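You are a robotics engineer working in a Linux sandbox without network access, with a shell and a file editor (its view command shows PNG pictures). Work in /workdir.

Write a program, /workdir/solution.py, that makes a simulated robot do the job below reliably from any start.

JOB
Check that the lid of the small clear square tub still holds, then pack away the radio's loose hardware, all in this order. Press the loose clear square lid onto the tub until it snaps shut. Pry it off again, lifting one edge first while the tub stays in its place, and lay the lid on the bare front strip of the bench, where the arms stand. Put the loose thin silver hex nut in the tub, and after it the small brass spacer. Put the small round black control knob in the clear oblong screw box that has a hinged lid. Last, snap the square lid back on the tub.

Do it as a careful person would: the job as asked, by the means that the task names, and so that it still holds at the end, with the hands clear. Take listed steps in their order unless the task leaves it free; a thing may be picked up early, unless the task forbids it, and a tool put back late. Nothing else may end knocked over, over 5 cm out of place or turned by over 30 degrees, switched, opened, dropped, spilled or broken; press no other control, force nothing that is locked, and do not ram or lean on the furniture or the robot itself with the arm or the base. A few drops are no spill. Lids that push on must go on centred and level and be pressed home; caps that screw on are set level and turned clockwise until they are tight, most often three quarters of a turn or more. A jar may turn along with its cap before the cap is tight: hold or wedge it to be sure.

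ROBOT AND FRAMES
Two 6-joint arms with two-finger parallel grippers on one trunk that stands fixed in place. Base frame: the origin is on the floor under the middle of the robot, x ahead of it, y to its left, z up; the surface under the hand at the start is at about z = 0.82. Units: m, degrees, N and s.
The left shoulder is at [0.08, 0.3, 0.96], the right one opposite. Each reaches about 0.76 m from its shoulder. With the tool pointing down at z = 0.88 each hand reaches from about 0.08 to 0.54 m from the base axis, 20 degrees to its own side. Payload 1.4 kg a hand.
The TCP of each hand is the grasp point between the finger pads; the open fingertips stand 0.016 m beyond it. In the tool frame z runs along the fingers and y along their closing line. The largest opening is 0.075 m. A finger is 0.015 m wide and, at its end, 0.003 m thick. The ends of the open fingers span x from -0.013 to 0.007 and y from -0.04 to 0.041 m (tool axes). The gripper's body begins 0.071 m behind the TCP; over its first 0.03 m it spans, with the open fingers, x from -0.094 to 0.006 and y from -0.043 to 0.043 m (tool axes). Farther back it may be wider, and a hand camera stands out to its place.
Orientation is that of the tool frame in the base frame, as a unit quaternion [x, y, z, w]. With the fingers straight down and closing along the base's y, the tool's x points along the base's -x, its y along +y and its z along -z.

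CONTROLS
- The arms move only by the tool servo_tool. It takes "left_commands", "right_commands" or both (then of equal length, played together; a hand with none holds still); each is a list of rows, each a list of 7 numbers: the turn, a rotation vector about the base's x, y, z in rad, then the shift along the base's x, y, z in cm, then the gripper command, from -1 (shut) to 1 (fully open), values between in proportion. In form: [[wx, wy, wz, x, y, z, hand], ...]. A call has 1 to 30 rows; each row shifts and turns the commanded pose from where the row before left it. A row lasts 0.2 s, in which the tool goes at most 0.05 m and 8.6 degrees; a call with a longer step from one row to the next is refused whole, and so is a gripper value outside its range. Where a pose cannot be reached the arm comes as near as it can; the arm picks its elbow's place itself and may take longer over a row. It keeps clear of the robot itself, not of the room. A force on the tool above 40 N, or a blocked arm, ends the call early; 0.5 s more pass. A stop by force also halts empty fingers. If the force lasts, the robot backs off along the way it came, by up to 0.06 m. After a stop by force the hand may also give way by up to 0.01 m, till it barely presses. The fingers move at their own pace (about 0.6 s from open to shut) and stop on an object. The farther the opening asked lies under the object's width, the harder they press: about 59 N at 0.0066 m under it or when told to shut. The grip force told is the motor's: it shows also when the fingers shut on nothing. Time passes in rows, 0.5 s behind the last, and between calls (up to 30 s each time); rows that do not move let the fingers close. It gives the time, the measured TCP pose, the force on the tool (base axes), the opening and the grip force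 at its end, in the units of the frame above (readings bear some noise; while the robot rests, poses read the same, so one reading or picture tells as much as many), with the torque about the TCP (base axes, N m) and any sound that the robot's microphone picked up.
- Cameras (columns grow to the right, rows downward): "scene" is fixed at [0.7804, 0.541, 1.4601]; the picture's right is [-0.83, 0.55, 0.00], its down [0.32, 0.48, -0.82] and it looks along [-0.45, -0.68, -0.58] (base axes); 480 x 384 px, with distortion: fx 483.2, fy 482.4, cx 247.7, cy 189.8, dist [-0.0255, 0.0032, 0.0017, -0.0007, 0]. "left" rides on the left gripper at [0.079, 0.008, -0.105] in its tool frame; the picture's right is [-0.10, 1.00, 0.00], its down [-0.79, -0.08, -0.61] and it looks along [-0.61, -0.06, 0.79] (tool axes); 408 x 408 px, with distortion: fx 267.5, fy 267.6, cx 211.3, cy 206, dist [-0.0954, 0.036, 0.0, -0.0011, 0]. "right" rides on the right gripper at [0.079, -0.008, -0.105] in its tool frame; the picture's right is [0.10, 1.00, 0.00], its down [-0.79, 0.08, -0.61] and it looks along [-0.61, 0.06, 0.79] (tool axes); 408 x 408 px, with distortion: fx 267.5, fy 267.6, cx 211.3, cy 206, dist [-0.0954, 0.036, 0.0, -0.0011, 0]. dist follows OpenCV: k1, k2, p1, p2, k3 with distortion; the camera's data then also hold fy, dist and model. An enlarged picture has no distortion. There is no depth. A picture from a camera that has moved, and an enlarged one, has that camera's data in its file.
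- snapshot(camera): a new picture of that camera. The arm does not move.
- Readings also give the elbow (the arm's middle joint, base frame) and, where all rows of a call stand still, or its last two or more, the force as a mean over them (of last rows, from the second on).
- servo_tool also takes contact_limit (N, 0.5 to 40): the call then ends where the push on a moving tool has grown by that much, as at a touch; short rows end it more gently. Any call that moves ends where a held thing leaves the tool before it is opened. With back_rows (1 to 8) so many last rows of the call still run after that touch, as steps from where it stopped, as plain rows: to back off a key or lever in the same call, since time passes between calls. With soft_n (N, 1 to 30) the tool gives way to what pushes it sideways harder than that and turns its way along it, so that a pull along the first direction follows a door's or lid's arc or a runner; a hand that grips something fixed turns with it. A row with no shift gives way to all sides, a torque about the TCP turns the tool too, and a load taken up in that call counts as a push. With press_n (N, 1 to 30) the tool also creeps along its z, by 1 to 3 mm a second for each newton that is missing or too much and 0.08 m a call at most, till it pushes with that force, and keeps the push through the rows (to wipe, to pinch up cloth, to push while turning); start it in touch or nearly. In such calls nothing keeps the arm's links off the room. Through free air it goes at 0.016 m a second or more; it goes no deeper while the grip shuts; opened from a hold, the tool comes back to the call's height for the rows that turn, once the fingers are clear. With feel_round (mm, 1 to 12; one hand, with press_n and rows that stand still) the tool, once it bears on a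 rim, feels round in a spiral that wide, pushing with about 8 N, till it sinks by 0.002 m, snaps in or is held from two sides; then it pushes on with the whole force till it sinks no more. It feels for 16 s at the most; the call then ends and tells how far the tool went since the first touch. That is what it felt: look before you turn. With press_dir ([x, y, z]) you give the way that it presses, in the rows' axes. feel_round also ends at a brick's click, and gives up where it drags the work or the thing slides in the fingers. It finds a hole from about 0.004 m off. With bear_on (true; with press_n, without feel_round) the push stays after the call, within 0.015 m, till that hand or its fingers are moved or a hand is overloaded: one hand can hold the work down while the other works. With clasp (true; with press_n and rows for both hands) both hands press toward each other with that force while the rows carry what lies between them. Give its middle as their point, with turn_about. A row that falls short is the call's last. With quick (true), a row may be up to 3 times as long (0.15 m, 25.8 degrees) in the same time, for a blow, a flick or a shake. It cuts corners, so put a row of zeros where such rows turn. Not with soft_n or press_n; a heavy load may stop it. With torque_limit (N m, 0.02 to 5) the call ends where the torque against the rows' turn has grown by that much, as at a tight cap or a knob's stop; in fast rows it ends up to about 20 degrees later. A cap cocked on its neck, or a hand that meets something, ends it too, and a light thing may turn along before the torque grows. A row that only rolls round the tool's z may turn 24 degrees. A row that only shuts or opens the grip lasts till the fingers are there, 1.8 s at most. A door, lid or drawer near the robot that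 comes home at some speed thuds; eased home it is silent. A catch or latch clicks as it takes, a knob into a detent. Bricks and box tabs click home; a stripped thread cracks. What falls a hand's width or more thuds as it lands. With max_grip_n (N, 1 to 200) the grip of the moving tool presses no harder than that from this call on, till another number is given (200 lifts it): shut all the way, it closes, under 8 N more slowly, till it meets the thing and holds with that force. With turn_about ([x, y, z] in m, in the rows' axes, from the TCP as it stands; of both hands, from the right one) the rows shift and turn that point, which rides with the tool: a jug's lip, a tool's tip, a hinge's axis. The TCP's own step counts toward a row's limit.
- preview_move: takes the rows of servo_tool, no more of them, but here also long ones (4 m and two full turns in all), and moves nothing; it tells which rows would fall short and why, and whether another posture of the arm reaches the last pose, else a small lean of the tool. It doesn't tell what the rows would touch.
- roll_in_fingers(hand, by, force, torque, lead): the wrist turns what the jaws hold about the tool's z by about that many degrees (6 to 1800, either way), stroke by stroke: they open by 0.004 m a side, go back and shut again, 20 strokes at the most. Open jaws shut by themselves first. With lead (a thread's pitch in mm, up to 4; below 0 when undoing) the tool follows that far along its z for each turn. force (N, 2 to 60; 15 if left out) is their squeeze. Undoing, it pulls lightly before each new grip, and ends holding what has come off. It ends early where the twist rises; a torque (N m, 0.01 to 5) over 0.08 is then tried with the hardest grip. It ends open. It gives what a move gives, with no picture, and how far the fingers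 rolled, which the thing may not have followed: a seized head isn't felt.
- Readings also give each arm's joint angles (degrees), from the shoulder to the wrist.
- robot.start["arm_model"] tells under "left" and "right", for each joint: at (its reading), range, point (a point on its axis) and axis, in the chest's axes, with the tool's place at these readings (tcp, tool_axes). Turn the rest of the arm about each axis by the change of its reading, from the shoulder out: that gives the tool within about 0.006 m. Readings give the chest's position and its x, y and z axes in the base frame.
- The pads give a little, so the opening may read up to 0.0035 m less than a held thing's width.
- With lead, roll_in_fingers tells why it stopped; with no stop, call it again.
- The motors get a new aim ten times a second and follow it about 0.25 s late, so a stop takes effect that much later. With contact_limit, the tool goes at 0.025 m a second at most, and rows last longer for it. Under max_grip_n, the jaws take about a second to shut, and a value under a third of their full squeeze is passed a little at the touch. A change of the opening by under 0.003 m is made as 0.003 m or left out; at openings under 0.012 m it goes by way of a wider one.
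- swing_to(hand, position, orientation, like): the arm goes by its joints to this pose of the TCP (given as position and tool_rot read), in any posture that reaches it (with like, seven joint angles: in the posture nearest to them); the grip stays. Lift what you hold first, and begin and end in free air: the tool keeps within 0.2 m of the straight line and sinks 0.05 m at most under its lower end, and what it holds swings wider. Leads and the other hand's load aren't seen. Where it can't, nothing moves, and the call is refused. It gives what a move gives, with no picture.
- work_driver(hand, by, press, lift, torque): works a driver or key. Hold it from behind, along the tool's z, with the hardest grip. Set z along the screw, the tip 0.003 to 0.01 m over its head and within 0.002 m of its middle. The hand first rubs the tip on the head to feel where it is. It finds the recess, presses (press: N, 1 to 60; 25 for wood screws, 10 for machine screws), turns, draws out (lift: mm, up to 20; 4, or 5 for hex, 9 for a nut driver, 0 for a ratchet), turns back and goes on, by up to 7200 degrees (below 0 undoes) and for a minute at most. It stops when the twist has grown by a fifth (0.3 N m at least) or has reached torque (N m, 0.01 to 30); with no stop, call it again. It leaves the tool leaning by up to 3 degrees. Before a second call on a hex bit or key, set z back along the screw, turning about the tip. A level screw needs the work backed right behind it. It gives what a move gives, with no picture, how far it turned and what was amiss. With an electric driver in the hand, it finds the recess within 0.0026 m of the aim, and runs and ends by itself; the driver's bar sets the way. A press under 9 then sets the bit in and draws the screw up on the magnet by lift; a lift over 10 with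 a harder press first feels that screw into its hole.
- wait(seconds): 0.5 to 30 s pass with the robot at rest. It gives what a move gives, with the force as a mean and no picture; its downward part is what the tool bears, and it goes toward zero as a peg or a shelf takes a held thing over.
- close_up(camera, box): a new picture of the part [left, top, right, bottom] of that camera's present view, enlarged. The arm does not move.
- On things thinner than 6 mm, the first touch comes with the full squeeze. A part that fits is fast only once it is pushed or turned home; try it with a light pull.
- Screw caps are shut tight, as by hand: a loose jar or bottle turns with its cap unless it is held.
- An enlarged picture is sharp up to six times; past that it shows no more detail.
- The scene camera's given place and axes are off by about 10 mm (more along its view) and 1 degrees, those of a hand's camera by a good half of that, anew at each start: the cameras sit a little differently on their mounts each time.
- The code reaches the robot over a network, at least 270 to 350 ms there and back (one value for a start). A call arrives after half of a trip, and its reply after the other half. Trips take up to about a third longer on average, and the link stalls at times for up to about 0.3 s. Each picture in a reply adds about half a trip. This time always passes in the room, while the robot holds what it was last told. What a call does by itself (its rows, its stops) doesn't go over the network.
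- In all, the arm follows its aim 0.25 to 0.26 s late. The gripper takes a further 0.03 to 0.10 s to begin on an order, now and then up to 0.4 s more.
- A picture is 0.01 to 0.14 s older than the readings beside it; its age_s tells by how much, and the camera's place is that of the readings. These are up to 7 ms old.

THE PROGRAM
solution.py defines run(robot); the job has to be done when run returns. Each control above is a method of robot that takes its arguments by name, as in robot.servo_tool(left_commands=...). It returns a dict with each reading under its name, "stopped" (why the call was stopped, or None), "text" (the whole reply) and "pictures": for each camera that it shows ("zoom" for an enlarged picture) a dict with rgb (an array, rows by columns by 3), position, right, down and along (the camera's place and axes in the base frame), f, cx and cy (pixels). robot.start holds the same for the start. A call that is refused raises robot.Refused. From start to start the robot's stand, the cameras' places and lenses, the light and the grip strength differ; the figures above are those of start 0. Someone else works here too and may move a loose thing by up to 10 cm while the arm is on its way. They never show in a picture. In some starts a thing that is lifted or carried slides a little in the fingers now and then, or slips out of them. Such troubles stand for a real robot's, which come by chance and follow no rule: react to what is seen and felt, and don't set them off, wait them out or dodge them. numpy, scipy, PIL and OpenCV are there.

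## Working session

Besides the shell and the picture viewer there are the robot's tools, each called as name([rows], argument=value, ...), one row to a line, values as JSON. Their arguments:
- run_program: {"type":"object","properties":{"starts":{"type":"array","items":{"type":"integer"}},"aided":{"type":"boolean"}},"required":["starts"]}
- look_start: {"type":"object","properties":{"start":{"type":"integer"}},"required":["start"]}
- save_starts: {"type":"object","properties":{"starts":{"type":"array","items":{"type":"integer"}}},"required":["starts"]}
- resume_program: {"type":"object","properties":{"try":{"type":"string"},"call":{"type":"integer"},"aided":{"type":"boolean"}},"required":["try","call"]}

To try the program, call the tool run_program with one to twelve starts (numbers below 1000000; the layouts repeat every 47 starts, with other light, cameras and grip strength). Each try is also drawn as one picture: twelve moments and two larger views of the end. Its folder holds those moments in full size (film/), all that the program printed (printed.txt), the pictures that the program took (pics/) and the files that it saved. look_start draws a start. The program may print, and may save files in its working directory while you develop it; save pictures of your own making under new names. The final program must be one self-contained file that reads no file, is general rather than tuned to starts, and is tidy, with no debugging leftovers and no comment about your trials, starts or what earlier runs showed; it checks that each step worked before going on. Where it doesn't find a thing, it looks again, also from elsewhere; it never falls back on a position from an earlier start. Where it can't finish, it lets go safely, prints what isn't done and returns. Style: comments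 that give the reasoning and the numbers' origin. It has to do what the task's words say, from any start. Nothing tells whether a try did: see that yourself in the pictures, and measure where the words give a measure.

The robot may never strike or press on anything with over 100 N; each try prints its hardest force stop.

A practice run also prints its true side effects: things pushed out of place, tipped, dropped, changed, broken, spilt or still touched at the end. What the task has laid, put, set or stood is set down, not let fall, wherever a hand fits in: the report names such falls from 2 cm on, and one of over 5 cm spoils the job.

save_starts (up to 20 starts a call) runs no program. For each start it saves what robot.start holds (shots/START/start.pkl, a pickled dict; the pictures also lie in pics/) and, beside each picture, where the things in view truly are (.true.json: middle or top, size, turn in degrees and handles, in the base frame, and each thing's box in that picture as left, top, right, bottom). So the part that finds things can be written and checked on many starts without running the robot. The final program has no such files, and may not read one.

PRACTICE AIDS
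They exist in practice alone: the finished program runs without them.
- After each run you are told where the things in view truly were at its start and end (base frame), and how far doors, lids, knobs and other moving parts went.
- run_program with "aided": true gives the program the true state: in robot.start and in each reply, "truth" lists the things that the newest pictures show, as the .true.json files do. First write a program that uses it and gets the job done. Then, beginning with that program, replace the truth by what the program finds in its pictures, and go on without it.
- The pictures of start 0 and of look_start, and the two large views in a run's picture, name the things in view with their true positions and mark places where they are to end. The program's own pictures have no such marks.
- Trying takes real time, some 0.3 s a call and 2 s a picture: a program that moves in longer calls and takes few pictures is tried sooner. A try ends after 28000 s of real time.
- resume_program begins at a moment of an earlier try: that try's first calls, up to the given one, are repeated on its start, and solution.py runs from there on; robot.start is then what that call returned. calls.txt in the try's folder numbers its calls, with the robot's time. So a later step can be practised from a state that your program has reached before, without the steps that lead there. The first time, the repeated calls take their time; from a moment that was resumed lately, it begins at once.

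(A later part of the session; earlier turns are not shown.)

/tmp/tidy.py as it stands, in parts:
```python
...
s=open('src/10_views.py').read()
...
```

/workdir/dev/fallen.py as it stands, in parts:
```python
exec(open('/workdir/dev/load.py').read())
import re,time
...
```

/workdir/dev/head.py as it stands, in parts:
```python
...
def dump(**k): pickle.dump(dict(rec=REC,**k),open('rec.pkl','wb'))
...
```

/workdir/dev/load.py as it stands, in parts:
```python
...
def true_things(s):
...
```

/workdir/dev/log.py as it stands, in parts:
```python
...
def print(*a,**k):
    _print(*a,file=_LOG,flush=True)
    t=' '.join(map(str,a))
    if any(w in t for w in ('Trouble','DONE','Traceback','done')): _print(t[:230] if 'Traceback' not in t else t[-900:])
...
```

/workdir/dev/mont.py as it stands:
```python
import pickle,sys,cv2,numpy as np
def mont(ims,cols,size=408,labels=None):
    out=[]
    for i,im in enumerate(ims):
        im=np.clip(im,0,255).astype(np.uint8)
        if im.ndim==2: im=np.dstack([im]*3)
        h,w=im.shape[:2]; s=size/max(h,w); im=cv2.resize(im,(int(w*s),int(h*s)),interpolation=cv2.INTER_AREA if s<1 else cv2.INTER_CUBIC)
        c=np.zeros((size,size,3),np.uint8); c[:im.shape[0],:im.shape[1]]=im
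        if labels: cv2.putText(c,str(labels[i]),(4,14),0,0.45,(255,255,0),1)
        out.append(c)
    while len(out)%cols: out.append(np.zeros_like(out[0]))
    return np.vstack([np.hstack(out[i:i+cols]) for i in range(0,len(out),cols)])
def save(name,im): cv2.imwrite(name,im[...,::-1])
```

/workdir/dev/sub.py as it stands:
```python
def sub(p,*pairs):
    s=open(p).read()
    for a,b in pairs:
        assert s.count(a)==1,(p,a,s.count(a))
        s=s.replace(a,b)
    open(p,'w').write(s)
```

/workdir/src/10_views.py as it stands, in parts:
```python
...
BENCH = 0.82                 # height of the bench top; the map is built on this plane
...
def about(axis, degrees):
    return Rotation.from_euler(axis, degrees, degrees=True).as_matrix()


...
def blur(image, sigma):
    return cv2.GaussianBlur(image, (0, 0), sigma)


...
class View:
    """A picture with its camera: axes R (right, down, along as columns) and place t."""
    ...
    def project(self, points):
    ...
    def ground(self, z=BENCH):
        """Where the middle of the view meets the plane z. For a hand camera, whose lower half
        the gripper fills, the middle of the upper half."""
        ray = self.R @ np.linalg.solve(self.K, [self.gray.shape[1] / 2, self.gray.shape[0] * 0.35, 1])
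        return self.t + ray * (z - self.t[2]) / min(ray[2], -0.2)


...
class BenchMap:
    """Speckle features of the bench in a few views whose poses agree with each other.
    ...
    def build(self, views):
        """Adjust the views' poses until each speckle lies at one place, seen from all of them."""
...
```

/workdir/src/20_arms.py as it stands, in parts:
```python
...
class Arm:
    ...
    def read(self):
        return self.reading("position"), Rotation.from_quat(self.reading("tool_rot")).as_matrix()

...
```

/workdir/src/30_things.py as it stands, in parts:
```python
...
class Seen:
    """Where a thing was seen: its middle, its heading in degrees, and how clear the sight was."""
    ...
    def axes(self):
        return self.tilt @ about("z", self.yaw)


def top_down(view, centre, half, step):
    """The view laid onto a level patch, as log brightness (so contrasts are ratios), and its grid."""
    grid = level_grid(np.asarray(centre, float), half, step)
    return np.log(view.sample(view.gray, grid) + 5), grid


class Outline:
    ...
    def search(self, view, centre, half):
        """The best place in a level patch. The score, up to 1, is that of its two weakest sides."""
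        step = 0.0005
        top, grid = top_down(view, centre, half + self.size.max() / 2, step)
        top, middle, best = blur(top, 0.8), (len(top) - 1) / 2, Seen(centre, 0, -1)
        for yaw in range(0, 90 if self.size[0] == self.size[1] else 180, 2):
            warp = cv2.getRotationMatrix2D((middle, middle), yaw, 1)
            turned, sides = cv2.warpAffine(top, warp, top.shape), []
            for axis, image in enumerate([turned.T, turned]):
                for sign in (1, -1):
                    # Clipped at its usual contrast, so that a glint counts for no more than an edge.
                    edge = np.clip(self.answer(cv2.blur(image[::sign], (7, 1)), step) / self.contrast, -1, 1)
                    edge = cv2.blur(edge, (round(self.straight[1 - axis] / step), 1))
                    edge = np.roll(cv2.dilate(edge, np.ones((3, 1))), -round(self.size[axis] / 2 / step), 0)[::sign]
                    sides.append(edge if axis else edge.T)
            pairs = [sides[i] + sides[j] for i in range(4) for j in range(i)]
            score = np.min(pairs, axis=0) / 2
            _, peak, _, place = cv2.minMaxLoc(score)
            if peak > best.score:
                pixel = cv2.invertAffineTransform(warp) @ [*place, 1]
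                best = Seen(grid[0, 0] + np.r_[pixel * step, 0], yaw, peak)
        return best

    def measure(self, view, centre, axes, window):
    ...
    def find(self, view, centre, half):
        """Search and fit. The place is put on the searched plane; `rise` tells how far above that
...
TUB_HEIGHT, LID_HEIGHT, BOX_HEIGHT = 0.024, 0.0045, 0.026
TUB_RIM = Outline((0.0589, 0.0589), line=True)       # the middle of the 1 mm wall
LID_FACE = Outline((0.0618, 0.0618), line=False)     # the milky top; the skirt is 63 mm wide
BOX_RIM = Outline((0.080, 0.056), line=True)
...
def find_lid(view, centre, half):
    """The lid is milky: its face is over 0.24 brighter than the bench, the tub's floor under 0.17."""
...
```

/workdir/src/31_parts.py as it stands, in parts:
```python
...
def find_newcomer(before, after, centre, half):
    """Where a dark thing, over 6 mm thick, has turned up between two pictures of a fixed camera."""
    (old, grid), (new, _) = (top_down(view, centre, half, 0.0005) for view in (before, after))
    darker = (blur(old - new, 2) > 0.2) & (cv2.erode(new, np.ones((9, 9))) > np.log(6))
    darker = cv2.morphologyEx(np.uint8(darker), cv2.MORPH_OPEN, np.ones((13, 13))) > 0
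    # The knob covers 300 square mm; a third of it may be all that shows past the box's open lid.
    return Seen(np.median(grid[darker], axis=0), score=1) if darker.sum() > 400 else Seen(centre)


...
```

View /workdir/runs/041_start72006/film.png

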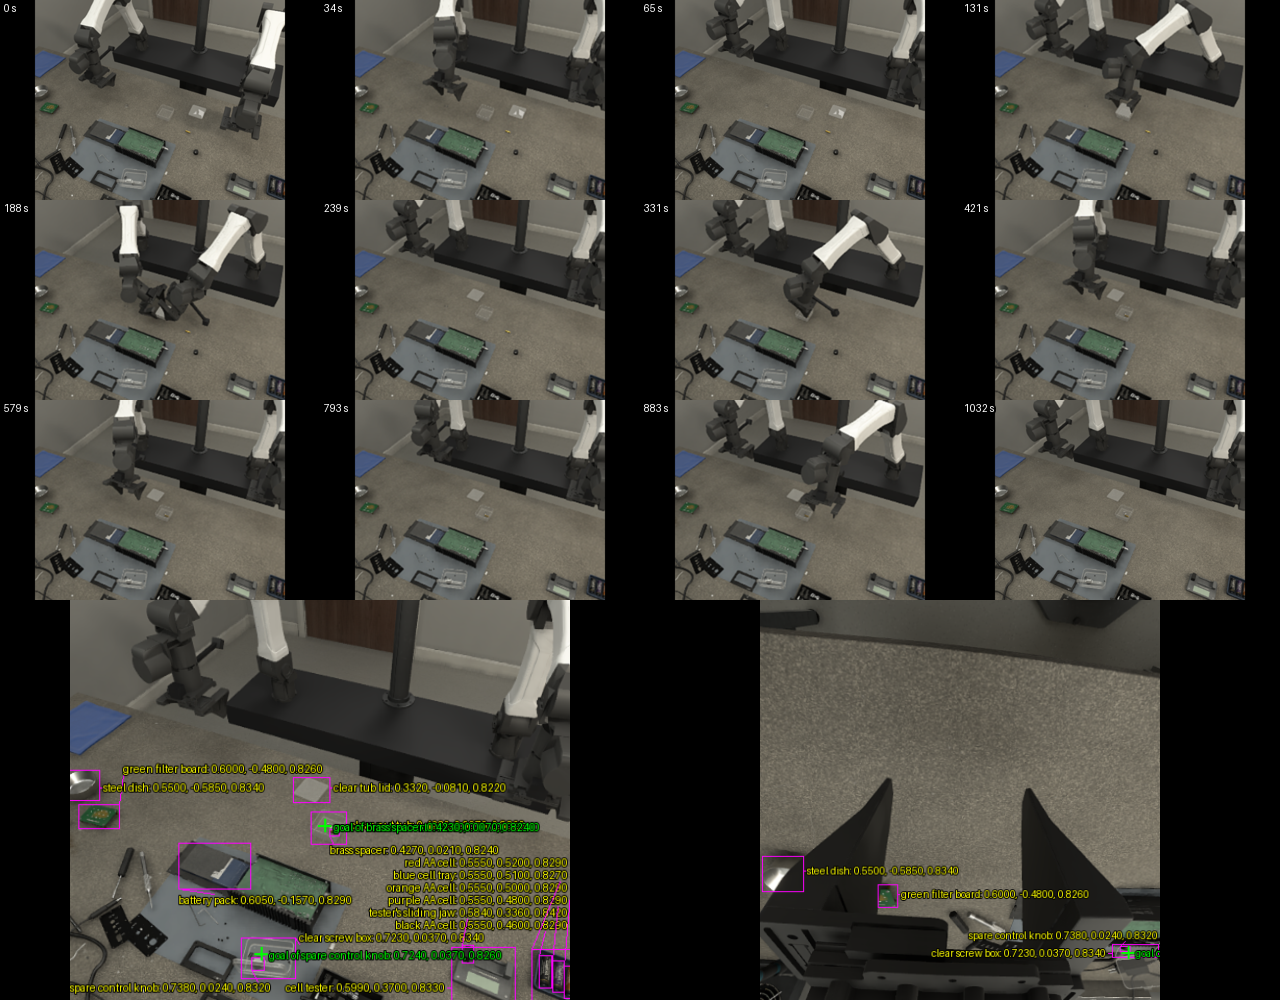

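```bash
cd /workdir && python3 - <<'EOF'
import cv2,numpy as np,json
d='/workdir/runs/041_start72006/pics/'
ims=[]
for n in ('048','225','235','236'):
    im=cv2.imread(d+n+'_zoom.png'); j=json.load(open(d+n+'_zoom.json'))
    R=np.c_[j['right'],j['down'],j['along']]; l=(np.array([0.723,0.037,0.83])-j['position'])@R
    u,v=j['f']*l[0]/l[2]+j['cx'], j['f']*l[1]/l[2]+j['cy']; h=j['f']*0.075/l[2]
    M=np.array([[200/h,0,200-u*200/h],[0,200/h,200-v*200/h]])
    im=cv2.warpAffine(im,M,(400,400),flags=cv2.INTER_CUBIC); im=np.clip(im*1.5,0,255).astype(np.uint8); cv2.putText(im,n,(5,20),0,.7,(0,255,255),2); ims.append(im)
cv2.imwrite('/workdir/m0.png',np.hstack(ims))
EOF
cat dev/load.py
```

```text
import sys,pickle,glob
sys.path.insert(0,'/workdir/dev')
from mont import *
for f in sorted(glob.glob('/workdir/src/[0-4]*.py')): exec(compile(open(f).read(),f,'exec'))
np.set_printoptions(precision=2, suppress=True, linewidth=170)
def V(r):
    v=View.__new__(View); v.rgb=r['rgb'].astype(np.float32); v.gray=v.rgb.mean(2); v.K=r['K']; v.dist=r['dist']; v.R=r['R'].copy(); v.t=r['t'].copy(); v.told=r['told']; return v
def recs(run):
    d=pickle.load(open(glob.glob(f'/workdir/runs/{run}*/rec.pkl')[0],'rb'))
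    for r in d['rec']:
        if r['rgb'].ndim<3: r['rgb']=cv2.imdecode(r['rgb'],1)
    return d
import json
def true_things(s):
    T={}
    for c in('scene','left','right'):
        d=json.load(open(f'/workdir/shots/{s}/pics/000_{c}.true.json'))
        for t in d['things']: T[t['name']]=t
    off=np.array(T['clear nut tub']['centre'])-[.42,-.04,.832]
    for k,c in (('clear tub lid',[.35,.08,.822]),('thin hex nut',[.445,-.22,.821])): T.setdefault(k,dict(centre=list(off+c)))
    return T
```

View /workdir/m0.png

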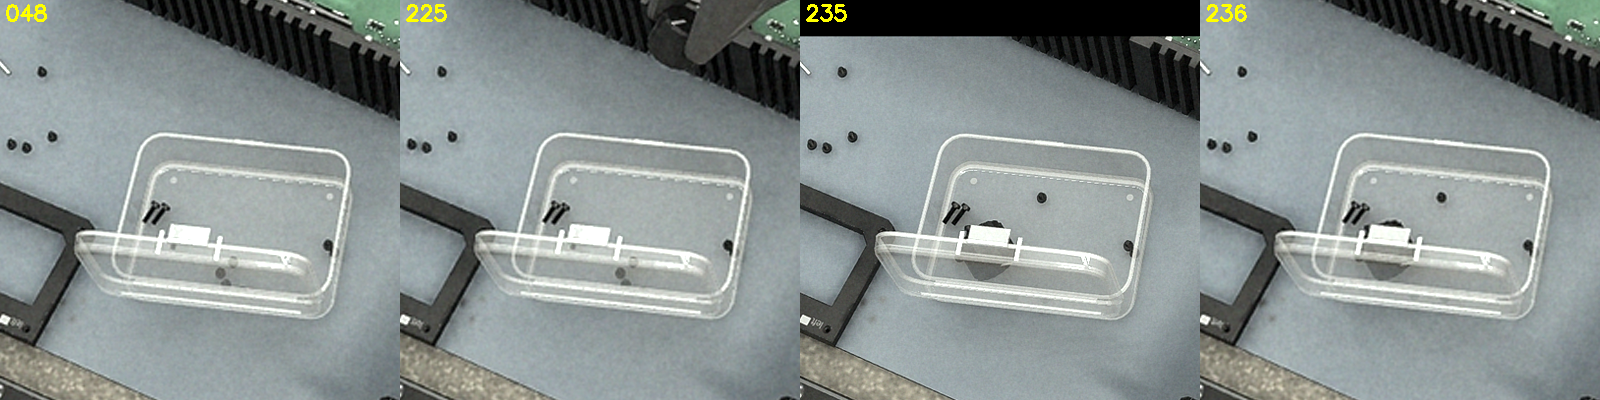

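```bash
cd /workdir && cat > dev/boxpairs.py <<'EOF'
exec(open('/workdir/dev/load.py').read())
import os
def pic(f):
    j=json.load(open(f)); j['rgb']=cv2.imread(f[:-5]+'.png')[...,::-1]; return View(j)
out=[]
for d in sorted(glob.glob('/workdir/runs/0[234]*_start*')):
    fs=[f for f in sorted(glob.glob(d+'/pics/*_zoom.json')) if json.load(open(f))['position'][2]>1.25]
    if len(fs)<5: continue
    vs=[(int(os.path.basename(f).split('_')[0]),pic(f)) for f in fs]
    far=[(n,v) for n,v in vs if v.ground()[0]>0.6]
    early=[(n,v) for n,v in far if n<70]
    late=[(n,v) for n,v in far if n>=70]
    if not early or not late: continue
    box=max((BOX_RIM.find(v,v.ground(BENCH+BOX_HEIGHT),0.13) for n,v in early[:1]),key=lambda s:s.score)
    if box.score<.5: continue
    place=np.r_[box.centre[:2],BENCH+.009]
    before=min((v for n,v in early),key=lambda v:np.linalg.norm(v.ground()-place))
    for n,v in late[:4]:
        old,grid=top_down(before,place,0.065,0.0005); new,_=top_down(v,place,0.065,0.0005)
        out.append(dict(run=os.path.basename(d),n=n,old=old,new=new,grid=grid,yaw=box.yaw,place=place,f=v.K[0,0]))
    print(os.path.basename(d),len(late),flush=True)
pickle.dump(out,open('/tmp/boxpairs.pkl','wb')); print(len(out))
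EOF
time python3 dev/boxpairs.py | tail -4
```

```text
041_start33333 2
041_start48151 2
041_start72006 13
83
real	1m7.192s
user	1m8.290s
sys	0m1.891s
```

```bash
cd /workdir && cat > dev/boxtest.py <<'EOF'
exec(open('/workdir/dev/load.py').read())
P=pickle.load(open('/tmp/boxpairs.pkl','rb'))
def stat(old,new):
    darker=(blur(cv2.erode(old,np.ones((3,3))),1)-blur(new,1)>0.15)&(cv2.erode(new,np.ones((9,9)))>np.log(6))
    disc=cv2.getStructuringElement(cv2.MORPH_ELLIPSE,(45,45))
    return darker,cv2.filter2D(np.float32(darker),-1,np.float32(disc))*.25
ims=[];lab=[]
for p in P:
    darker,area=stat(p['old'],p['new'])
    loc=np.abs((p['grid']-p['place'])@about('z',p['yaw']))
    inside=(loc[...,0]<.038)&(loc[...,1]<.026)
    a=area*inside; _,m,_,pl=cv2.minMaxLoc(a.astype(np.float32))
    far=np.hypot(*(np.indices(a.shape)-np.array(pl)[::-1,None,None]))>50
    print(p['run'],p['n'],'f%d'%p['f'],'best %.0f'%m,'second %.0f'%(a*far).max())
    if 1:
        g=np.clip(np.exp(p['new'])*1.3,0,255).astype(np.uint8); im=np.dstack([g,g,g]); im[darker]=im[darker]//2+np.array([120,0,0],np.uint8); ims.append(im); lab.append(f"{p['run'][:3]} {p['n']} {m:.0f}")
save('/workdir/m0.png',mont(ims[-48:],10,160,lab[-48:]))
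EOF
python3 dev/boxtest.py | awk '{printf "%s | ", $0; if (NR%3==0) print ""}'
```

```text
028_start24 75 f1762 best 390 second 390 | 028_start24 83 f2356 best 369 second 44 | 028_start3 70 f1109 best 0 second 0 | 
028_start3 74 f1725 best 226 second 194 | 028_start3 81 f2384 best 358 second 36 | 029_start5 236 f1253 best 0 second 0 | 
029_start5 241 f2004 best 390 second 297 | 029_start5 247 f2746 best 242 second 88 | 030_start11 241 f1131 best 72 second 36 | 
030_start11 246 f1799 best 390 second 376 | 030_start11 251 f2442 best 357 second 33 | 030_start13 217 f1230 best 0 second 0 | 
030_start13 221 f1839 best 349 second 190 | 030_start13 227 f2648 best 306 second 38 | 030_start13 228 f1213 best 297 second 33 | 
030_start14 231 f1140 best 0 second 0 | 030_start14 241 f1855 best 390 second 390 | 030_start14 247 f2464 best 364 second 55 | 
030_start6 190 f1275 best 0 second 0 | 030_start6 239 f1579 best 6 second 0 | 030_start6 246 f2529 best 388 second 363 | 
030_start6 251 f3040 best 362 second 60 | 030_start8 273 f1206 best 11 second 0 | 030_start8 277 f1828 best 152 second 137 | 
030_start8 283 f2614 best 306 second 28 | 033_start10 220 f1334 best 30 second 15 | 033_start10 225 f2160 best 390 second 390 | 
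033_start10 229 f2456 best 366 second 112 | 033_start13 359 f1230 best 0 second 0 | 033_start15 237 f1284 best 0 second 0 | 
033_start15 244 f2042 best 390 second 390 | 033_start15 248 f2359 best 380 second 36 | 033_start17 245 f1219 best 9 second 0 | 
033_start17 250 f1955 best 390 second 390 | 033_start17 254 f2230 best 334 second 78 | 033_start18 230 f1166 best 6 second 0 | 
033_start18 237 f1884 best 280 second 138 | 033_start18 241 f2161 best 290 second 7 | 033_start19 244 f1128 best 0 second 0 | 
033_start19 249 f1806 best 390 second 336 | 033_start19 254 f2074 best 365 second 78 | 036_start13 213 f1204 best 0 second 0 | 
036_start13 218 f1870 best 352 second 345 | 036_start13 223 f2232 best 337 second 0 | 036_start20 225 f1181 best 0 second 0 | 
036_start20 231 f1879 best 390 second 332 | 036_start20 236 f2176 best 303 second 30 | 036_start21 222 f1452 best 4 second 0 | 
036_start21 228 f2353 best 390 second 358 | 036_start21 233 f2680 best 343 second 68 | 036_start22 224 f1189 best 0 second 0 | 
036_start22 229 f1895 best 390 second 390 | 036_start22 234 f2195 best 360 second 57 | 036_start23 234 f1278 best 0 second 0 | 
036_start23 239 f2023 best 250 second 178 | 036_start23 244 f2350 best 364 second 25 | 036_start29 231 f1190 best 0 second 0 | 
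036_start29 236 f1873 best 390 second 390 | 036_start29 241 f2186 best 327 second 96 | 037_start28 253 f1711 best 122 second 0 | 
038_start27 336 f1145 best 0 second 0 | 038_start27 344 f2102 best 345 second 38 | 039_start28 332 f1222 best 0 second 0 | 
039_start28 340 f2244 best 312 second 36 | 039_start32 320 f1293 best 112 second 0 | 039_start32 329 f2360 best 314 second 48 | 
039_start34 328 f1253 best 0 second 0 | 039_start34 337 f2334 best 385 second 32 | 040_start1001 220 f1107 best 0 second 0 | 
040_start1001 229 f2038 best 373 second 106 | 040_start1002 228 f2152 best 338 second 28 | 040_start1004 240 f1233 best 0 second 0 | 
040_start1004 249 f2268 best 368 second 110 | 040_start1005 214 f1159 best 0 second 0 | 040_start1005 224 f2129 best 365 second 68 | 
041_start33333 241 f1285 best 40 second 0 | 041_start33333 252 f2370 best 368 second 62 | 041_start48151 227 f1089 best 0 second 0 | 
041_start48151 236 f2000 best 367 second 32 | 041_start72006 225 f1071 best 0 second 0 | 041_start72006 235 f1979 best 174 second 21 | 
041_start72006 236 f1079 best 165 second 20 | 041_start72006 237 f1079 best 163 second 20 | 
```

View /workdir/m0.png

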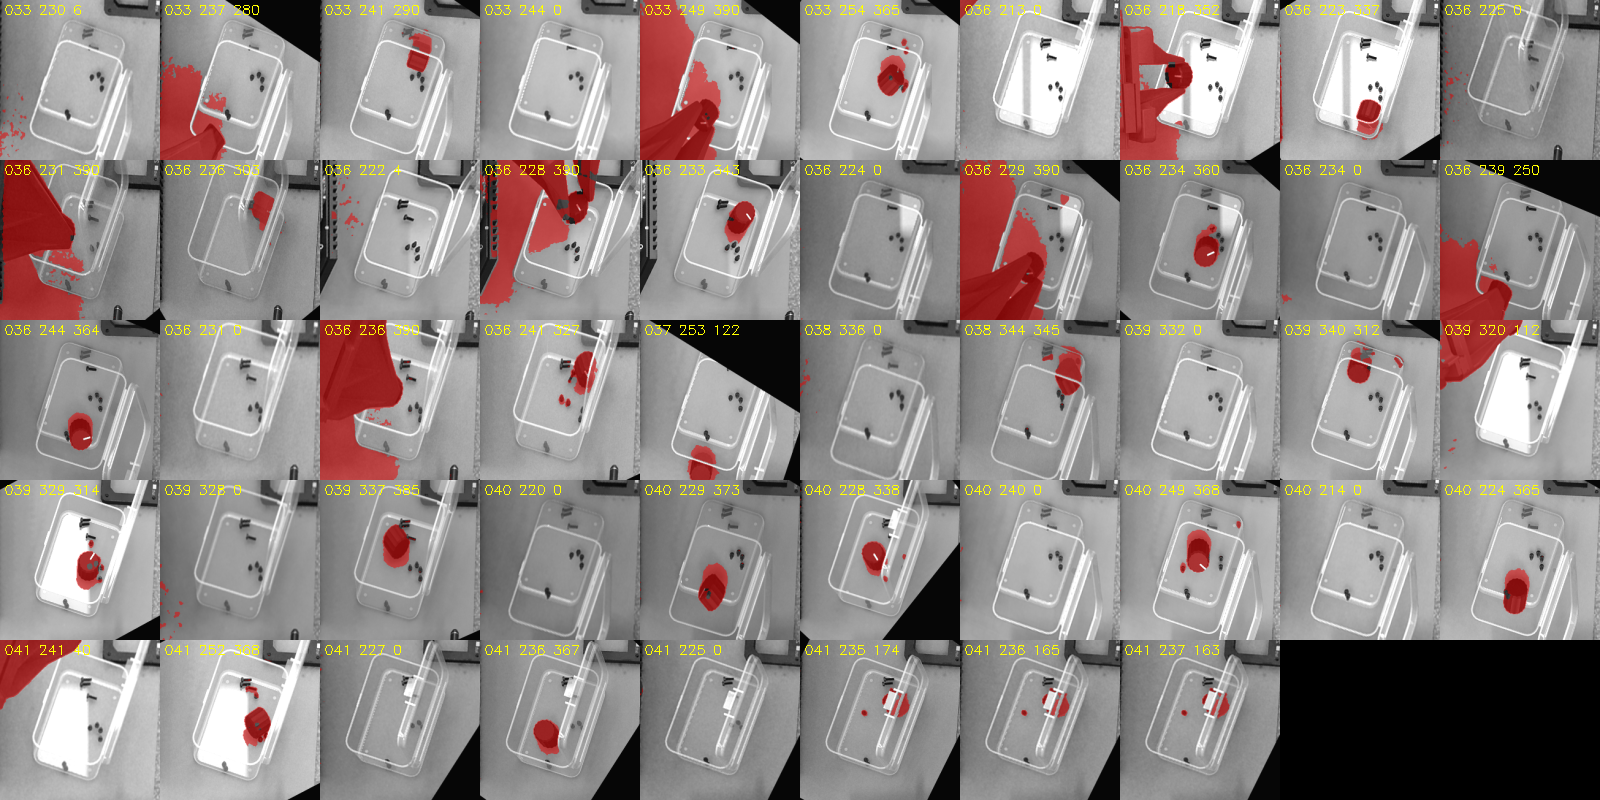

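```bash
cd /workdir && python3 - <<'EOF'
import sys; sys.path.insert(0,'dev')
from sub import sub
sub('src/31_parts.py',
('''    """Where a dark thing, over 6 mm thick, has turned up between two pictures of a fixed camera."""
    (old, grid), (new, _) = (top_down(view, centre, half, 0.0005) for view in (before, after))
    darker = (blur(old - new, 2) > 0.2) & (cv2.erode(new, np.ones((9, 9))) > np.log(6))
    darker = cv2.morphologyEx(np.uint8(darker), cv2.MORPH_OPEN, np.ones((13, 13))) > 0
    # The knob covers 300 square mm; a third of it may be all that shows past the box's open lid.
    return Seen(np.median(grid[darker], axis=0), score=1) if darker.sum() > 400 else Seen(centre)
''','''    """Where a dark thing of the knob's size has turned up between two pictures of a fixed camera."""
    step = 0.0005
    (old, grid), (new, _) = (top_down(view, centre, half, step) for view in (before, after))
    # Against the darkest within half a millimetre, so that a rim that has shifted does not count.
    darker = blur(cv2.erode(old, np.ones((3, 3))) - new, 1) > 0.15
    darker &= cv2.erode(new, np.ones((9, 9))) > np.log(6)                            # inside the picture
    # The latch and rim of the box's open lid may hide all but the knob's fringes, so what has
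    # darkened within a disc is added up. The knob covers 300 square mm, a screw in the box under 45.
    disc = np.float32(cv2.getStructuringElement(cv2.MORPH_ELLIPSE, (45, 45)))
    _, count, _, place = cv2.minMaxLoc(blur(cv2.filter2D(np.float32(darker), -1, disc), 3))
    return Seen(grid[place[1], place[0]], score=float(count * step ** 2 > 80e-6))
'''))
EOF
cat > /tmp/t.py <<'EOF'
exec(open('/workdir/dev/load.py').read())
P=pickle.load(open('/tmp/boxpairs.pkl','rb'))
for p in P:
    it=iter([(p['old'],p['grid']),(p['new'],p['grid'])])
    top_down=lambda *a:next(it)
    s=find_newcomer(0,0,0,0); l=(s.centre-p['place'])@about('z',p['yaw'])*1e3
    print(p['run'][:3],p['run'][9:],p['n'],int(s.score),l[:2].round() if s.score else '',end=' | ')
EOF
python3 /tmp/t.py; echo; ls runs/040_start1003/pics | grep png | tr '\n' ' ' | cut -c1-900; echo; sed -n 36,85p runs/040_start1003/calls.txt | tr '\n' ';'
```

```text
028 24 75 1 [-19.  51.] | 028 24 83 1 [ 5. -6.] | 028 3 70 0  | 028 3 74 1 [51. 41.] | 028 3 81 1 [-6. 11.] | 029 5 236 1 [-40.  83.] | 029 5 241 1 [-27.  79.] | 029 5 247 1 [ -9. -10.] | 030 11 241 1 [-11.  43.] | 030 11 246 1 [-47.  64.] | 030 11 251 1 [ 6. -2.] | 030 13 217 1 [-46.  68.] | 030 13 221 1 [60. 32.] | 030 13 227 1 [-18. -16.] | 030 13 228 1 [-18. -16.] | 030 14 231 0  | 030 14 241 1 [-13.  55.] | 030 14 247 1 [10. -2.] | 030 6 190 0  | 030 6 239 0  | 030 6 246 1 [-54.  44.] | 030 6 251 1 [-16.  -2.] | 030 8 273 0  | 030 8 277 1 [36. 49.] | 030 8 283 1 [-25.  -1.] | 033 10 220 1 [-29.  77.] | 033 10 225 1 [-42.  82.] | 033 10 229 1 [-8. -4.] | 033 13 359 1 [-43.  77.] | 033 15 237 1 [-53.  47.] | 033 15 244 1 [-40.  83.] | 033 15 248 1 [15. -3.] | 033 17 245 1 [-0. 63.] | 033 17 250 1 [-37.  51.] | 033 17 254 1 [-22. -14.] | 033 18 230 1 [64. 41.]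 | 033 18 237 1 [55. 43.] | 033 18 241 1 [-25.  -8.] | 033 19 244 0  | 033 19 249 1 [-28.  58.] | 033 19 254 1 [-6. -8.] | 036 13 213 1 [-41.  82.] | 036 13 218 1 [55. 35.] | 036 13 223 1 [ 25. -16.] | 036 20 225 0  | 036 20 231 1 [-23.  55.] | 036 20 236 1 [-32.  -8.] | 036 21 222 1 [-6. 49.] | 036 21 228 1 [-51.  52.] | 036 21 233 1 [-22. -11.] | 036 22 224 0  | 036 22 229 1 [-25.  50.] | 036 22 234 1 [ 7. -7.] | 036 23 234 0  | 036 23 239 1 [37. 57.] | 036 23 244 1 [23. -8.] | 036 29 231 0  | 036 29 236 1 [-42.  82.] | 036 29 241 1 [-29. -12.] | 037 28 253 1 [66. -7.] | 038 27 336 0  | 038 27 344 1 [-27. -16.] | 039 28 332 0  | 039 28 340 1 [-23.   9.] | 039 32 320 1 [-47.  65.] | 039 32 329 1 [ 8. -9.] | 039 34 328 0  | 039 34 337 1 [-9.  6.] | 040 1001 220 0  | 040 1001 229 1 [17. -1.] | 040 1002 228 1 [-1.  6.] | 040 1004 240 0  | 040 1004 249 1 [-10.   4.] | 040 1005 214 0  | 040 1005 224 1 [20. -4.] | 041 33333 241 1 [-40.  83.] | 041 33333 252 1 [ -0. -15.] | 041 48151 227 0  | 041 48151 236 1 [15.  7.] | 041 72006 225 0  | 041 72006 235 1 [-17.  -8.] | 041 72006 236 1 [-17.  -8.] | 041 72006 237 1 [-17.  -8.] | 
000_left.png 000_right.png 000_scene.png 003_left.png 004_zoom.png 005_left.png 008_left.png 010_left.png 013_left.png 015_left.png 017_left.png 023_right.png 024_zoom.png 025_right.png 027_right.png 030_right.png 032_right.png 034_right.png 037_right.png 041_right.png 042_zoom.png 044_scene.png 045_zoom.png 046_zoom.png 048_zoom.png 049_zoom.png 050_zoom.png 051_zoom.png 052_zoom.png 055_left.png 058_left.png 060_left.png 063_left.png 065_left.png 068_left.png 071_right.png 074_right.png 077_right.png 079_right.png 082_right.png 084_right.png 088_left.png 090_left.png 093_left.png 094_zoom.png 095_zoom.png 096_zoom.png 100_left.png 101_zoom.png 116_left.png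 117_zoom.png 119_left.png 120_zoom.png 139_left.png 140_zoom.png 143_left.png 144_zoom.png 146_left.png 148_right.png 149_zoom.png 152_right.png 180_left.png 184_zoom.png 189_right.png 190_zoom.png 201_right.png 202_zoom.png 210_righ

36 60.9 s servo_tool;37 61.2 s snapshot;38 61.7 s close_up;39 83.8 s close_up;40 85.0 s close_up;41 86.2 s close_up;42 87.4 s close_up;43 88.6 s close_up;44 89.9 s close_up;45 92.8 s servo_tool;46 93.1 s snapshot;47 96.3 s servo_tool;48 96.7 s snapshot;49 100.6 s servo_tool;50 100.9 s snapshot;51 104.2 s servo_tool;52 104.5 s snapshot;53 107.4 s servo_tool;54 107.7 s snapshot;55 111.4 s servo_tool;56 111.7 s snapshot;57 115.4 s servo_tool;58 117.2 s servo_tool;59 117.5 s snapshot;60 120.5 s servo_tool;61 120.8 s snapshot;62 124.2 s servo_tool;63 124.6 s snapshot;64 127.8 s servo_tool;65 128.2 s snapshot;66 131.1 s servo_tool;67 131.4 s snapshot;68 135.2 s servo_tool;69 135.5 s snapshot;70 139.5 s servo_tool;71 141.7 s servo_tool;72 142.0 s snapshot;73 144.7 s servo_tool;74 145.0 s snapshot;75 148.5 s servo_tool;76 148.8 s snapshot;77 153.4 s close_up;78 153.9 s close_up;79 154.4 s close_up;80 163.8 s servo_tool;81 165.7 s servo_tool;82 166.0 s snapshot;83 166.9 s close_up;84 168.3 s servo_tool;85 169.6 s servo_tool;
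```

```bash
cd /workdir && cat > dev/replay.py <<'EOF'
exec(open('/workdir/dev/load.py').read())
import os
def pic(f):
    j=json.load(open(f)); j['rgb']=cv2.imread(f[:-5]+'.png')[...,::-1].copy(); v=View(j); v.n=os.path.basename(f)[:-5]; return v
def survey_views(d):
    fs=sorted(glob.glob(d+'/pics/*.json')); fs=[f for f in fs if not os.path.basename(f).startswith('000')]
    L=[f for f in fs if 'left' in os.path.basename(f)][1:7]; Rr=[f for f in fs if 'right' in os.path.basename(f)][1:7]
    return [pic(f) for f in L+Rr]
FIND=dict(tub=(TUB_RIM.find,TUB_HEIGHT,.55),lid=(find_lid,LID_HEIGHT,.8),nut=(find_nut,.002,.55),spacer=(find_spacer,.003,.76),knob=(find_knob,.007,.78))
EOF
cat > /tmp/t.py <<'EOF'
exec(open('/workdir/dev/replay.py').read())
d='/workdir/runs/040_start1003'
vs=survey_views(d); BenchMap().build(vs)
for k,(f,h,sure) in FIND.items():
    r=[f(v,np.r_[v.ground(BENCH+h)[:2],BENCH+h],.13) for v in vs]; b=max(r,key=lambda s:s.score)
    print(k,sure,np.array([s.score for s in r]),b.centre*1e3)
sc=[pic(f'{d}/pics/{n:03d}_zoom.json') for n in (46,48,49,50,51,52)]
ex=[pic(f'{d}/pics/{n}.json') for n in ('088_left','090_left','093_left')]
save('/workdir/m0.png',mont([v.rgb.astype(np.uint8) for v in vs[2:5]+vs[8:11]+sc+ex],5,320,[v.n for v in vs[2:5]+vs[8:11]+sc+ex]))
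EOF
python3 /tmp/t.py
```

```text
tub 0.55 [0.   0.   0.   0.   0.   0.   0.17 0.   0.79 0.98 0.   0.  ] [420.61 -89.82 844.  ]
lid 0.8 [0.   0.   0.78 0.44 0.   0.   0.   0.   0.69 0.   0.   0.44] [349.77  31.86 824.5 ]
nut 0.55 [0.05 0.15 0.11 0.13 0.15 0.14 0.95 0.77 0.34 0.29 0.29 0.98] [ 445.72 -271.7   822.  ]
spacer 0.76 [0.   0.   0.   0.88 0.89 0.56 0.   0.   0.   0.9  0.58 0.  ] [466.15  31.46 823.  ]
knob 0.78 [0.43 0.47 0.51 0.82 0.87 0.68 0.43 0.41 0.43 0.63 0.6  0.62] [540.86  92.14 827.  ]
```

View /workdir/m0.png

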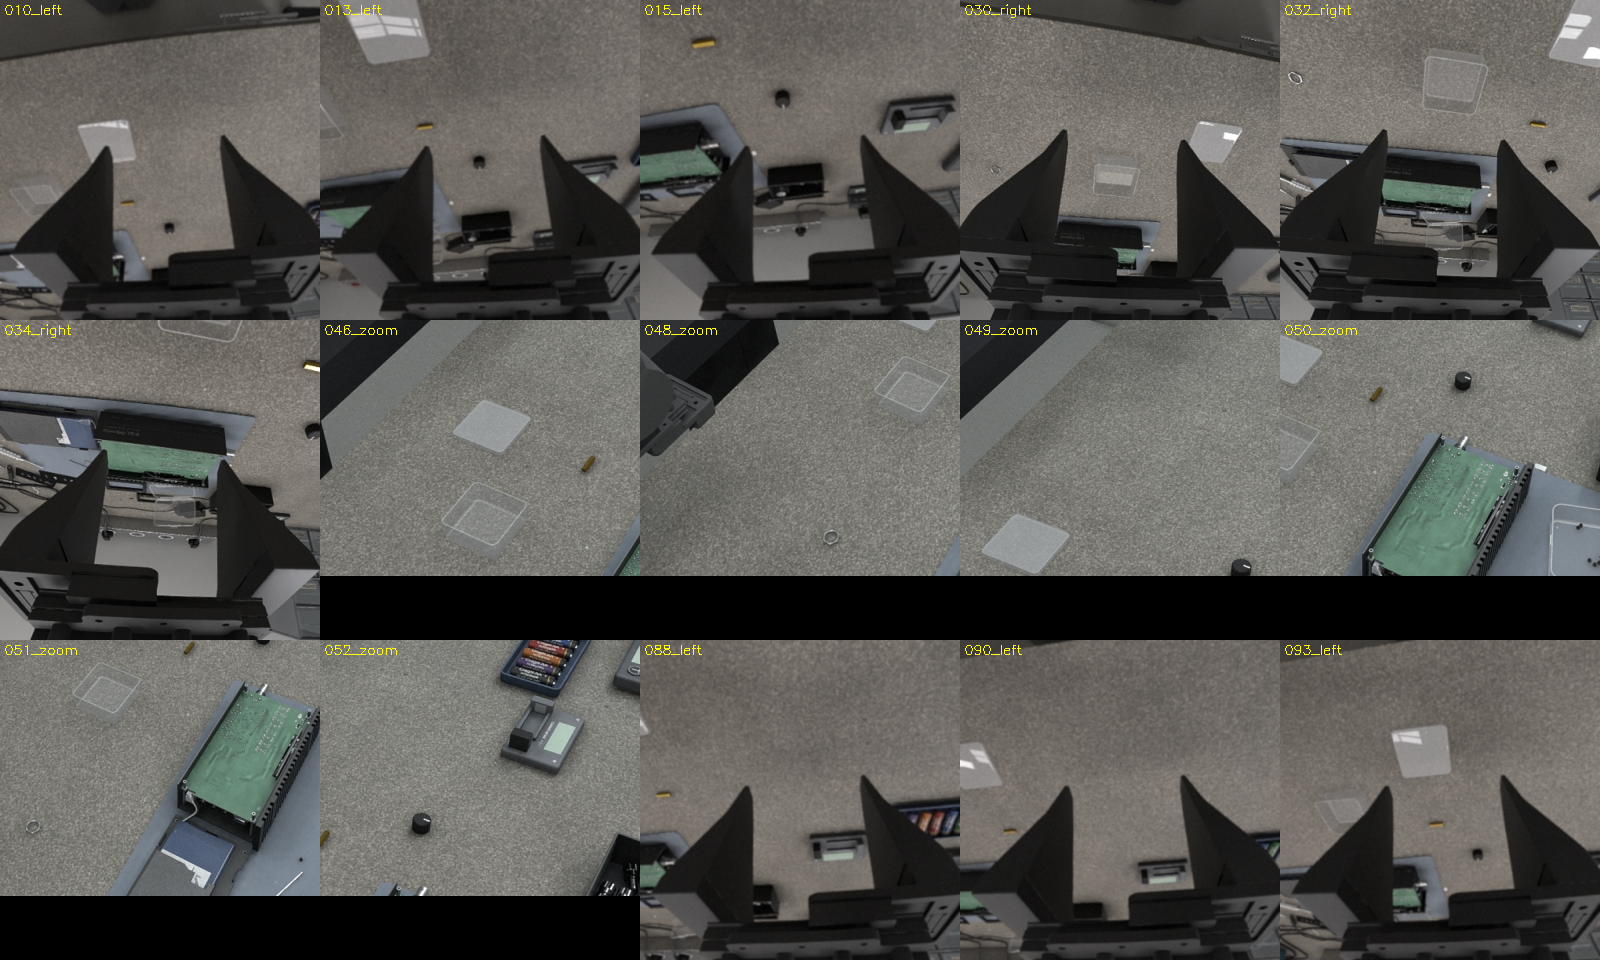

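```bash
cd /workdir && cat > /tmp/t.py <<'EOF'
exec(open('/workdir/dev/replay.py').read())
def parts(view,centre,half):
    rough=LID_FACE.search(view,centre,half); seen=LID_FACE.find(view,centre,half)
    top, grid = top_down(view, seen.centre, 0.05, 0.0005)
    out = np.abs((grid - seen.centre) @ seen.axes()).max(axis=2)
    contrast = np.percentile(blur(top, 2)[out < 0.025], 35) - np.percentile(top[abs(out - 0.039) < 0.003], 60)
    return f"rough {rough.score:.2f} fit {seen.score:.2f} contrast {contrast:.3f} at {(seen.centre[:2]*1e3).round()}"
d='/workdir/runs/040_start1003'
for n in (46,49,184):
    v=pic(f'{d}/pics/{n:03d}_zoom.json'); print(n,parts(v,np.r_[v.ground()[:2],BENCH+LID_HEIGHT],.13))
for d in sorted(glob.glob('/workdir/runs/04[01]*')+glob.glob('/workdir/runs/036*')):
    fs=[f for f in sorted(glob.glob(d+'/pics/*_zoom.json')) if json.load(open(f))['position'][2]>1.25]
    vs=[pic(f) for f in fs]; vs=[v for v in vs if int(v.n[:3])>110 and v.ground()[0]<.37]
    for v in vs[:1]: print(d[-10:],v.n,parts(v,np.r_[v.ground()[:2],BENCH+LID_HEIGHT],.08))
EOF
python3 /tmp/t.py
```

```text
46 rough 0.98 fit 0.99 contrast 0.053 at [422. -77.]
49 rough 0.28 fit 0.29 contrast 0.001 at [471. 294.]
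184 rough 1.00 fit 1.00 contrast 0.368 at [ 349. -203.]
36_start13 135_zoom rough 0.35 fit 0.00 contrast -3.190 at [446. -39.]
36_start20 132_zoom rough 0.49 fit 0.31 contrast -1.436 at [ 446. -200.]
36_start21 135_zoom rough 0.35 fit 0.00 contrast 0.510 at [410.  36.]
36_start22 148_zoom rough 0.97 fit 0.96 contrast 0.417 at [332. 148.]
36_start23 149_zoom rough 1.00 fit 1.00 contrast 0.352 at [372. -99.]
36_start29 141_zoom rough 0.35 fit 0.35 contrast 0.366 at [ 372. -285.]
_start1001 135_zoom rough 1.00 fit 0.87 contrast 0.322 at [ 325. -164.]
_start1002 142_zoom rough 0.56 fit 0.63 contrast -0.256 at [ 326. -176.]
_start1003 184_zoom rough 1.00 fit 1.00 contrast 0.368 at [ 349. -203.]
_start1004 162_zoom rough 1.00 fit 1.00 contrast 0.294 at [340. 111.]
_start1005 137_zoom rough 1.00 fit 1.00 contrast 0.324 at [ 390. -155.]
_start1006 158_zoom rough 1.00 fit 1.00 contrast 0.311 at [ 330. -156.]
tart123456 133_zoom rough 0.70 fit 0.73 contrast 0.349 at [ 327. -166.]
start20417 139_zoom rough 1.00 fit 0.95 contrast 0.308 at [339.  38.]
start33333 144_zoom rough 0.55 fit 0.52 contrast 0.074 at [ 308. -179.]
start48151 147_zoom rough 0.60 fit 0.71 contrast 0.316 at [384.  56.]
start72006 148_zoom rough 0.55 fit 0.41 contrast 0.120 at [366. -69.]
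start90210 135_zoom rough 1.00 fit 0.87 contrast 0.341 at [328. -75.]
```

```bash
cd /workdir && cp src/30_things.py /tmp/old_things.py && python3 - <<'EOF'
import sys; sys.path.insert(0,'dev')
from sub import sub
sub('src/30_things.py',
('''        top, middle, best = blur(top, 0.8), (len(top) - 1) / 2, Seen(centre, 0, -1)
''','''        top, middle, results = blur(top, 0.8), (len(top) - 1) / 2, []
        # The tub's floor has the lid's outline too. Of two such faces, the brighter one wins.
        bonus = cv2.medianBlur(np.uint8(top * 40), 81) / 40 * (0 if self.line else 0.5)
'''),
('''            _, peak, _, place = cv2.minMaxLoc(score)
            if peak > best.score:
                pixel = cv2.invertAffineTransform(warp) @ [*place, 1]
                best = Seen(grid[0, 0] + np.r_[pixel * step, 0], yaw, peak)
        return best
''','''            _, peak, _, place = cv2.minMaxLoc(score + cv2.warpAffine(np.float32(bonus), warp, top.shape))
            pixel = cv2.invertAffineTransform(warp) @ [*place, 1]
            results.append((peak, Seen(grid[0, 0] + np.r_[pixel * step, 0], yaw, score[place[::-1]])))
        return max(results, key=lambda result: result[0])[1]
'''))
EOF
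cat > /tmp/t.py <<'EOF'
exec(open('/workdir/dev/replay.py').read())
cv2.setNumThreads(1)
OLD=dict(globals()); exec(open('/tmp/old_things.py').read(),OLD)
part=int(sys.argv[1]); n=0; same=0
for d in sorted(glob.glob('/workdir/runs/04[01]*')+glob.glob('/workdir/runs/036*'))[part::2]:
    fs=sorted(glob.glob(d+'/pics/*_zoom.json'))
    sv=survey_views(d); BenchMap().build(sv)
    sc=[pic(f) for f in fs if json.load(open(f))['position'][2]>1.25]; sc=[v for v in sc if v.ground()[0]<.5][:6]
    for v in [sv[k] for k in (2,3,8,9)]+sc:
        c=np.r_[v.ground()[:2],BENCH+LID_HEIGHT]
        a,b=OLD['find_lid'](v,c,.13),find_lid(v,c,.13); n+=1
        if max(a.score,b.score)>.6 and (abs(a.score-b.score)>.05 or np.linalg.norm(a.centre-b.centre)>.001): print(d[-10:],v.n,f"old {a.score:.2f}",(a.centre[:2]*1e3).round(),f"new {b.score:.2f}",(b.centre[:2]*1e3).round(),flush=True)
        else: same+=1
print(n,same)
EOF
(python3 /tmp/t.py 0 > /tmp/o0 & python3 /tmp/t.py 1 > /tmp/o1; wait); cat /tmp/o0 /tmp/o1
```

```text
_start1003 045_zoom old 0.00 [422. -77.] new 0.79 [364.  27.]
_start1003 046_zoom old 0.00 [422. -77.] new 0.82 [364.  27.]
_start1005 046_zoom old 0.00 [463. -18.] new 0.67 [404.  85.]
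start72006 151_zoom old 0.00 [413.  11.] new 0.86 [341. -69.]
start72006 238_zoom old 0.00 [413.  11.] new 0.77 [340. -70.]
80 75
_start1002 047_zoom old 0.00 [374. -81.] new 0.95 [318.  47.]
_start1006 045_zoom old 0.00 [401. -18.] new 0.77 [346.  83.]
start20417 046_zoom old 0.00 [410. -24.] new 0.77 [358.  73.]
start48151 150_zoom old 0.00 [455. -37.] new 0.97 [384.  56.]
start48151 241_zoom old 0.00 [455. -37.] new 0.95 [383.  56.]
start48151 243_zoom old 0.00 [455. -37.] new 0.99 [384.  56.]
73 67
```

```bash
cd /workdir && cat > /tmp/t.py <<'EOF'
exec(open('/workdir/dev/replay.py').read())
out=[]
for d in sorted(glob.glob('/workdir/shots/*'),key=lambda d:int(d.split('/')[-1])):
    s=int(d.split('/')[-1]); v=pic(d+'/pics/000_scene.json'); T=true_things(s)
    off=np.array(T['clear nut tub']['centre'])-[.42,-.04,.832]; c=off+[.723,-.014,.82]
    P=c+np.array(list(product((-.04,.04),(-.028,.028),(0,.026))))@about('z',-72).T
    uv=v.project(P); m=min(uv.min(),480-uv[:,0].max(),384-uv[:,1].max())
    out.append((round(m),s,tuple(v.t.round(2).tolist()),'clear screw box' in T))
for o in sorted(out)[:8]: print(o)
print(len(out),np.percentile([o[0] for o in out],[10,25,50,75]))
EOF
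python3 /tmp/t.py
```

```text
(9, 3, (0.98, 0.37, 1.5), True)
(13, 39, (0.9, 0.28, 1.59), True)
(16, 30, (0.8, 0.31, 1.64), True)
(17, 41, (0.96, 0.31, 1.52), True)
(18, 2, (0.95, 0.34, 1.5), True)
(19, 40, (0.95, 0.29, 1.54), True)
(25, 36, (0.98, 0.24, 1.53), True)
(25, 43, (0.75, 0.34, 1.66), True)
49 [18.8 39.  46.  68. ]
```

save_starts(starts=[300,301,302,303,304,305,306,307,308,309,310,311,312,313,314,315,316,317,318,319])

```text
shots/300: start.pkl, pics/000_scene.true.json, pics/000_right.true.json, pics/000_left.true.json
shots/301: start.pkl, pics/000_scene.true.json, pics/000_right.true.json, pics/000_left.true.json
shots/302: start.pkl, pics/000_scene.true.json, pics/000_right.true.json, pics/000_left.true.json
shots/303: start.pkl, pics/000_scene.true.json, pics/000_right.true.json, pics/000_left.true.json
shots/304: start.pkl, pics/000_scene.true.json, pics/000_right.true.json, pics/000_left.true.json
shots/305: start.pkl, pics/000_scene.true.json, pics/000_right.true.json, pics/000_left.true.json
shots/306: start.pkl, pics/000_scene.true.json, pics/000_right.true.json, pics/000_left.true.json
shots/307: start.pkl, pics/000_scene.true.json, pics/000_right.true.json, pics/000_left.true.json
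shots/308: start.pkl, pics/000_scene.true.json, pics/000_right.true.json, pics/000_left.true.json
shots/309: start.pkl, pics/000_scene.true.json, pics/000_right.true.json, pics/000_left.true.json
shots/310: start.pkl, pics/000_scene.true.json, pics/000_right.true.json, pics/000_left.true.json
shots/311: start.pkl, pics/000_scene.true.json, pics/000_right.true.json, pics/000_left.true.json
shots/312: start.pkl, pics/000_scene.true.json, pics/000_right.true.json, pics/000_left.true.json
shots/313: start.pkl, pics/000_scene.true.json, pics/000_right.true.json, pics/000_left.true.json
shots/314: start.pkl, pics/000_scene.true.json, pics/000_right.true.json, pics/000_left.true.json
shots/315: start.pkl, pics/000_scene.true.json, pics/000_right.true.json, pics/000_left.true.json
shots/316: start.pkl, pics/000_scene.true.json, pics/000_right.true.json, pics/000_left.true.json
shots/317: start.pkl, pics/000_scene.true.json, pics/000_right.true.json, pics/000_left.true.json
shots/318: start.pkl, pics/000_scene.true.json, pics/000_right.true.json, pics/000_left.true.json
shots/319: start.pkl, pics/000_scene.true.json, pics/000_right.true.json, pics/000_left.true.json
```

```bash
cd /workdir && python3 /tmp/t.py; python3 - <<'EOF'
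import cv2,numpy as np
ims=[]
for s in range(300,320):
    im=cv2.imread(f'/workdir/shots/{s}/pics/000_scene.png'); im=cv2.resize(im,(320,256),interpolation=cv2.INTER_AREA); cv2.putText(im,str(s),(3,15),0,.5,(0,255,255),1); ims.append(im)
cv2.imwrite('/workdir/m0.png',np.vstack([np.hstack(ims[i:i+5]) for i in range(0,20,5)]))
EOF
```

```text
(9, 3, (0.98, 0.37, 1.5), True)
(13, 39, (0.9, 0.28, 1.59), True)
(16, 30, (0.8, 0.31, 1.64), True)
(17, 41, (0.96, 0.31, 1.52), True)
(18, 2, (0.95, 0.34, 1.5), True)
(19, 40, (0.95, 0.29, 1.54), True)
(19, 301, (0.87, 0.46, 1.5), True)
(25, 36, (0.98, 0.24, 1.53), True)
69 [23.8 39.  47.  71. ]
```

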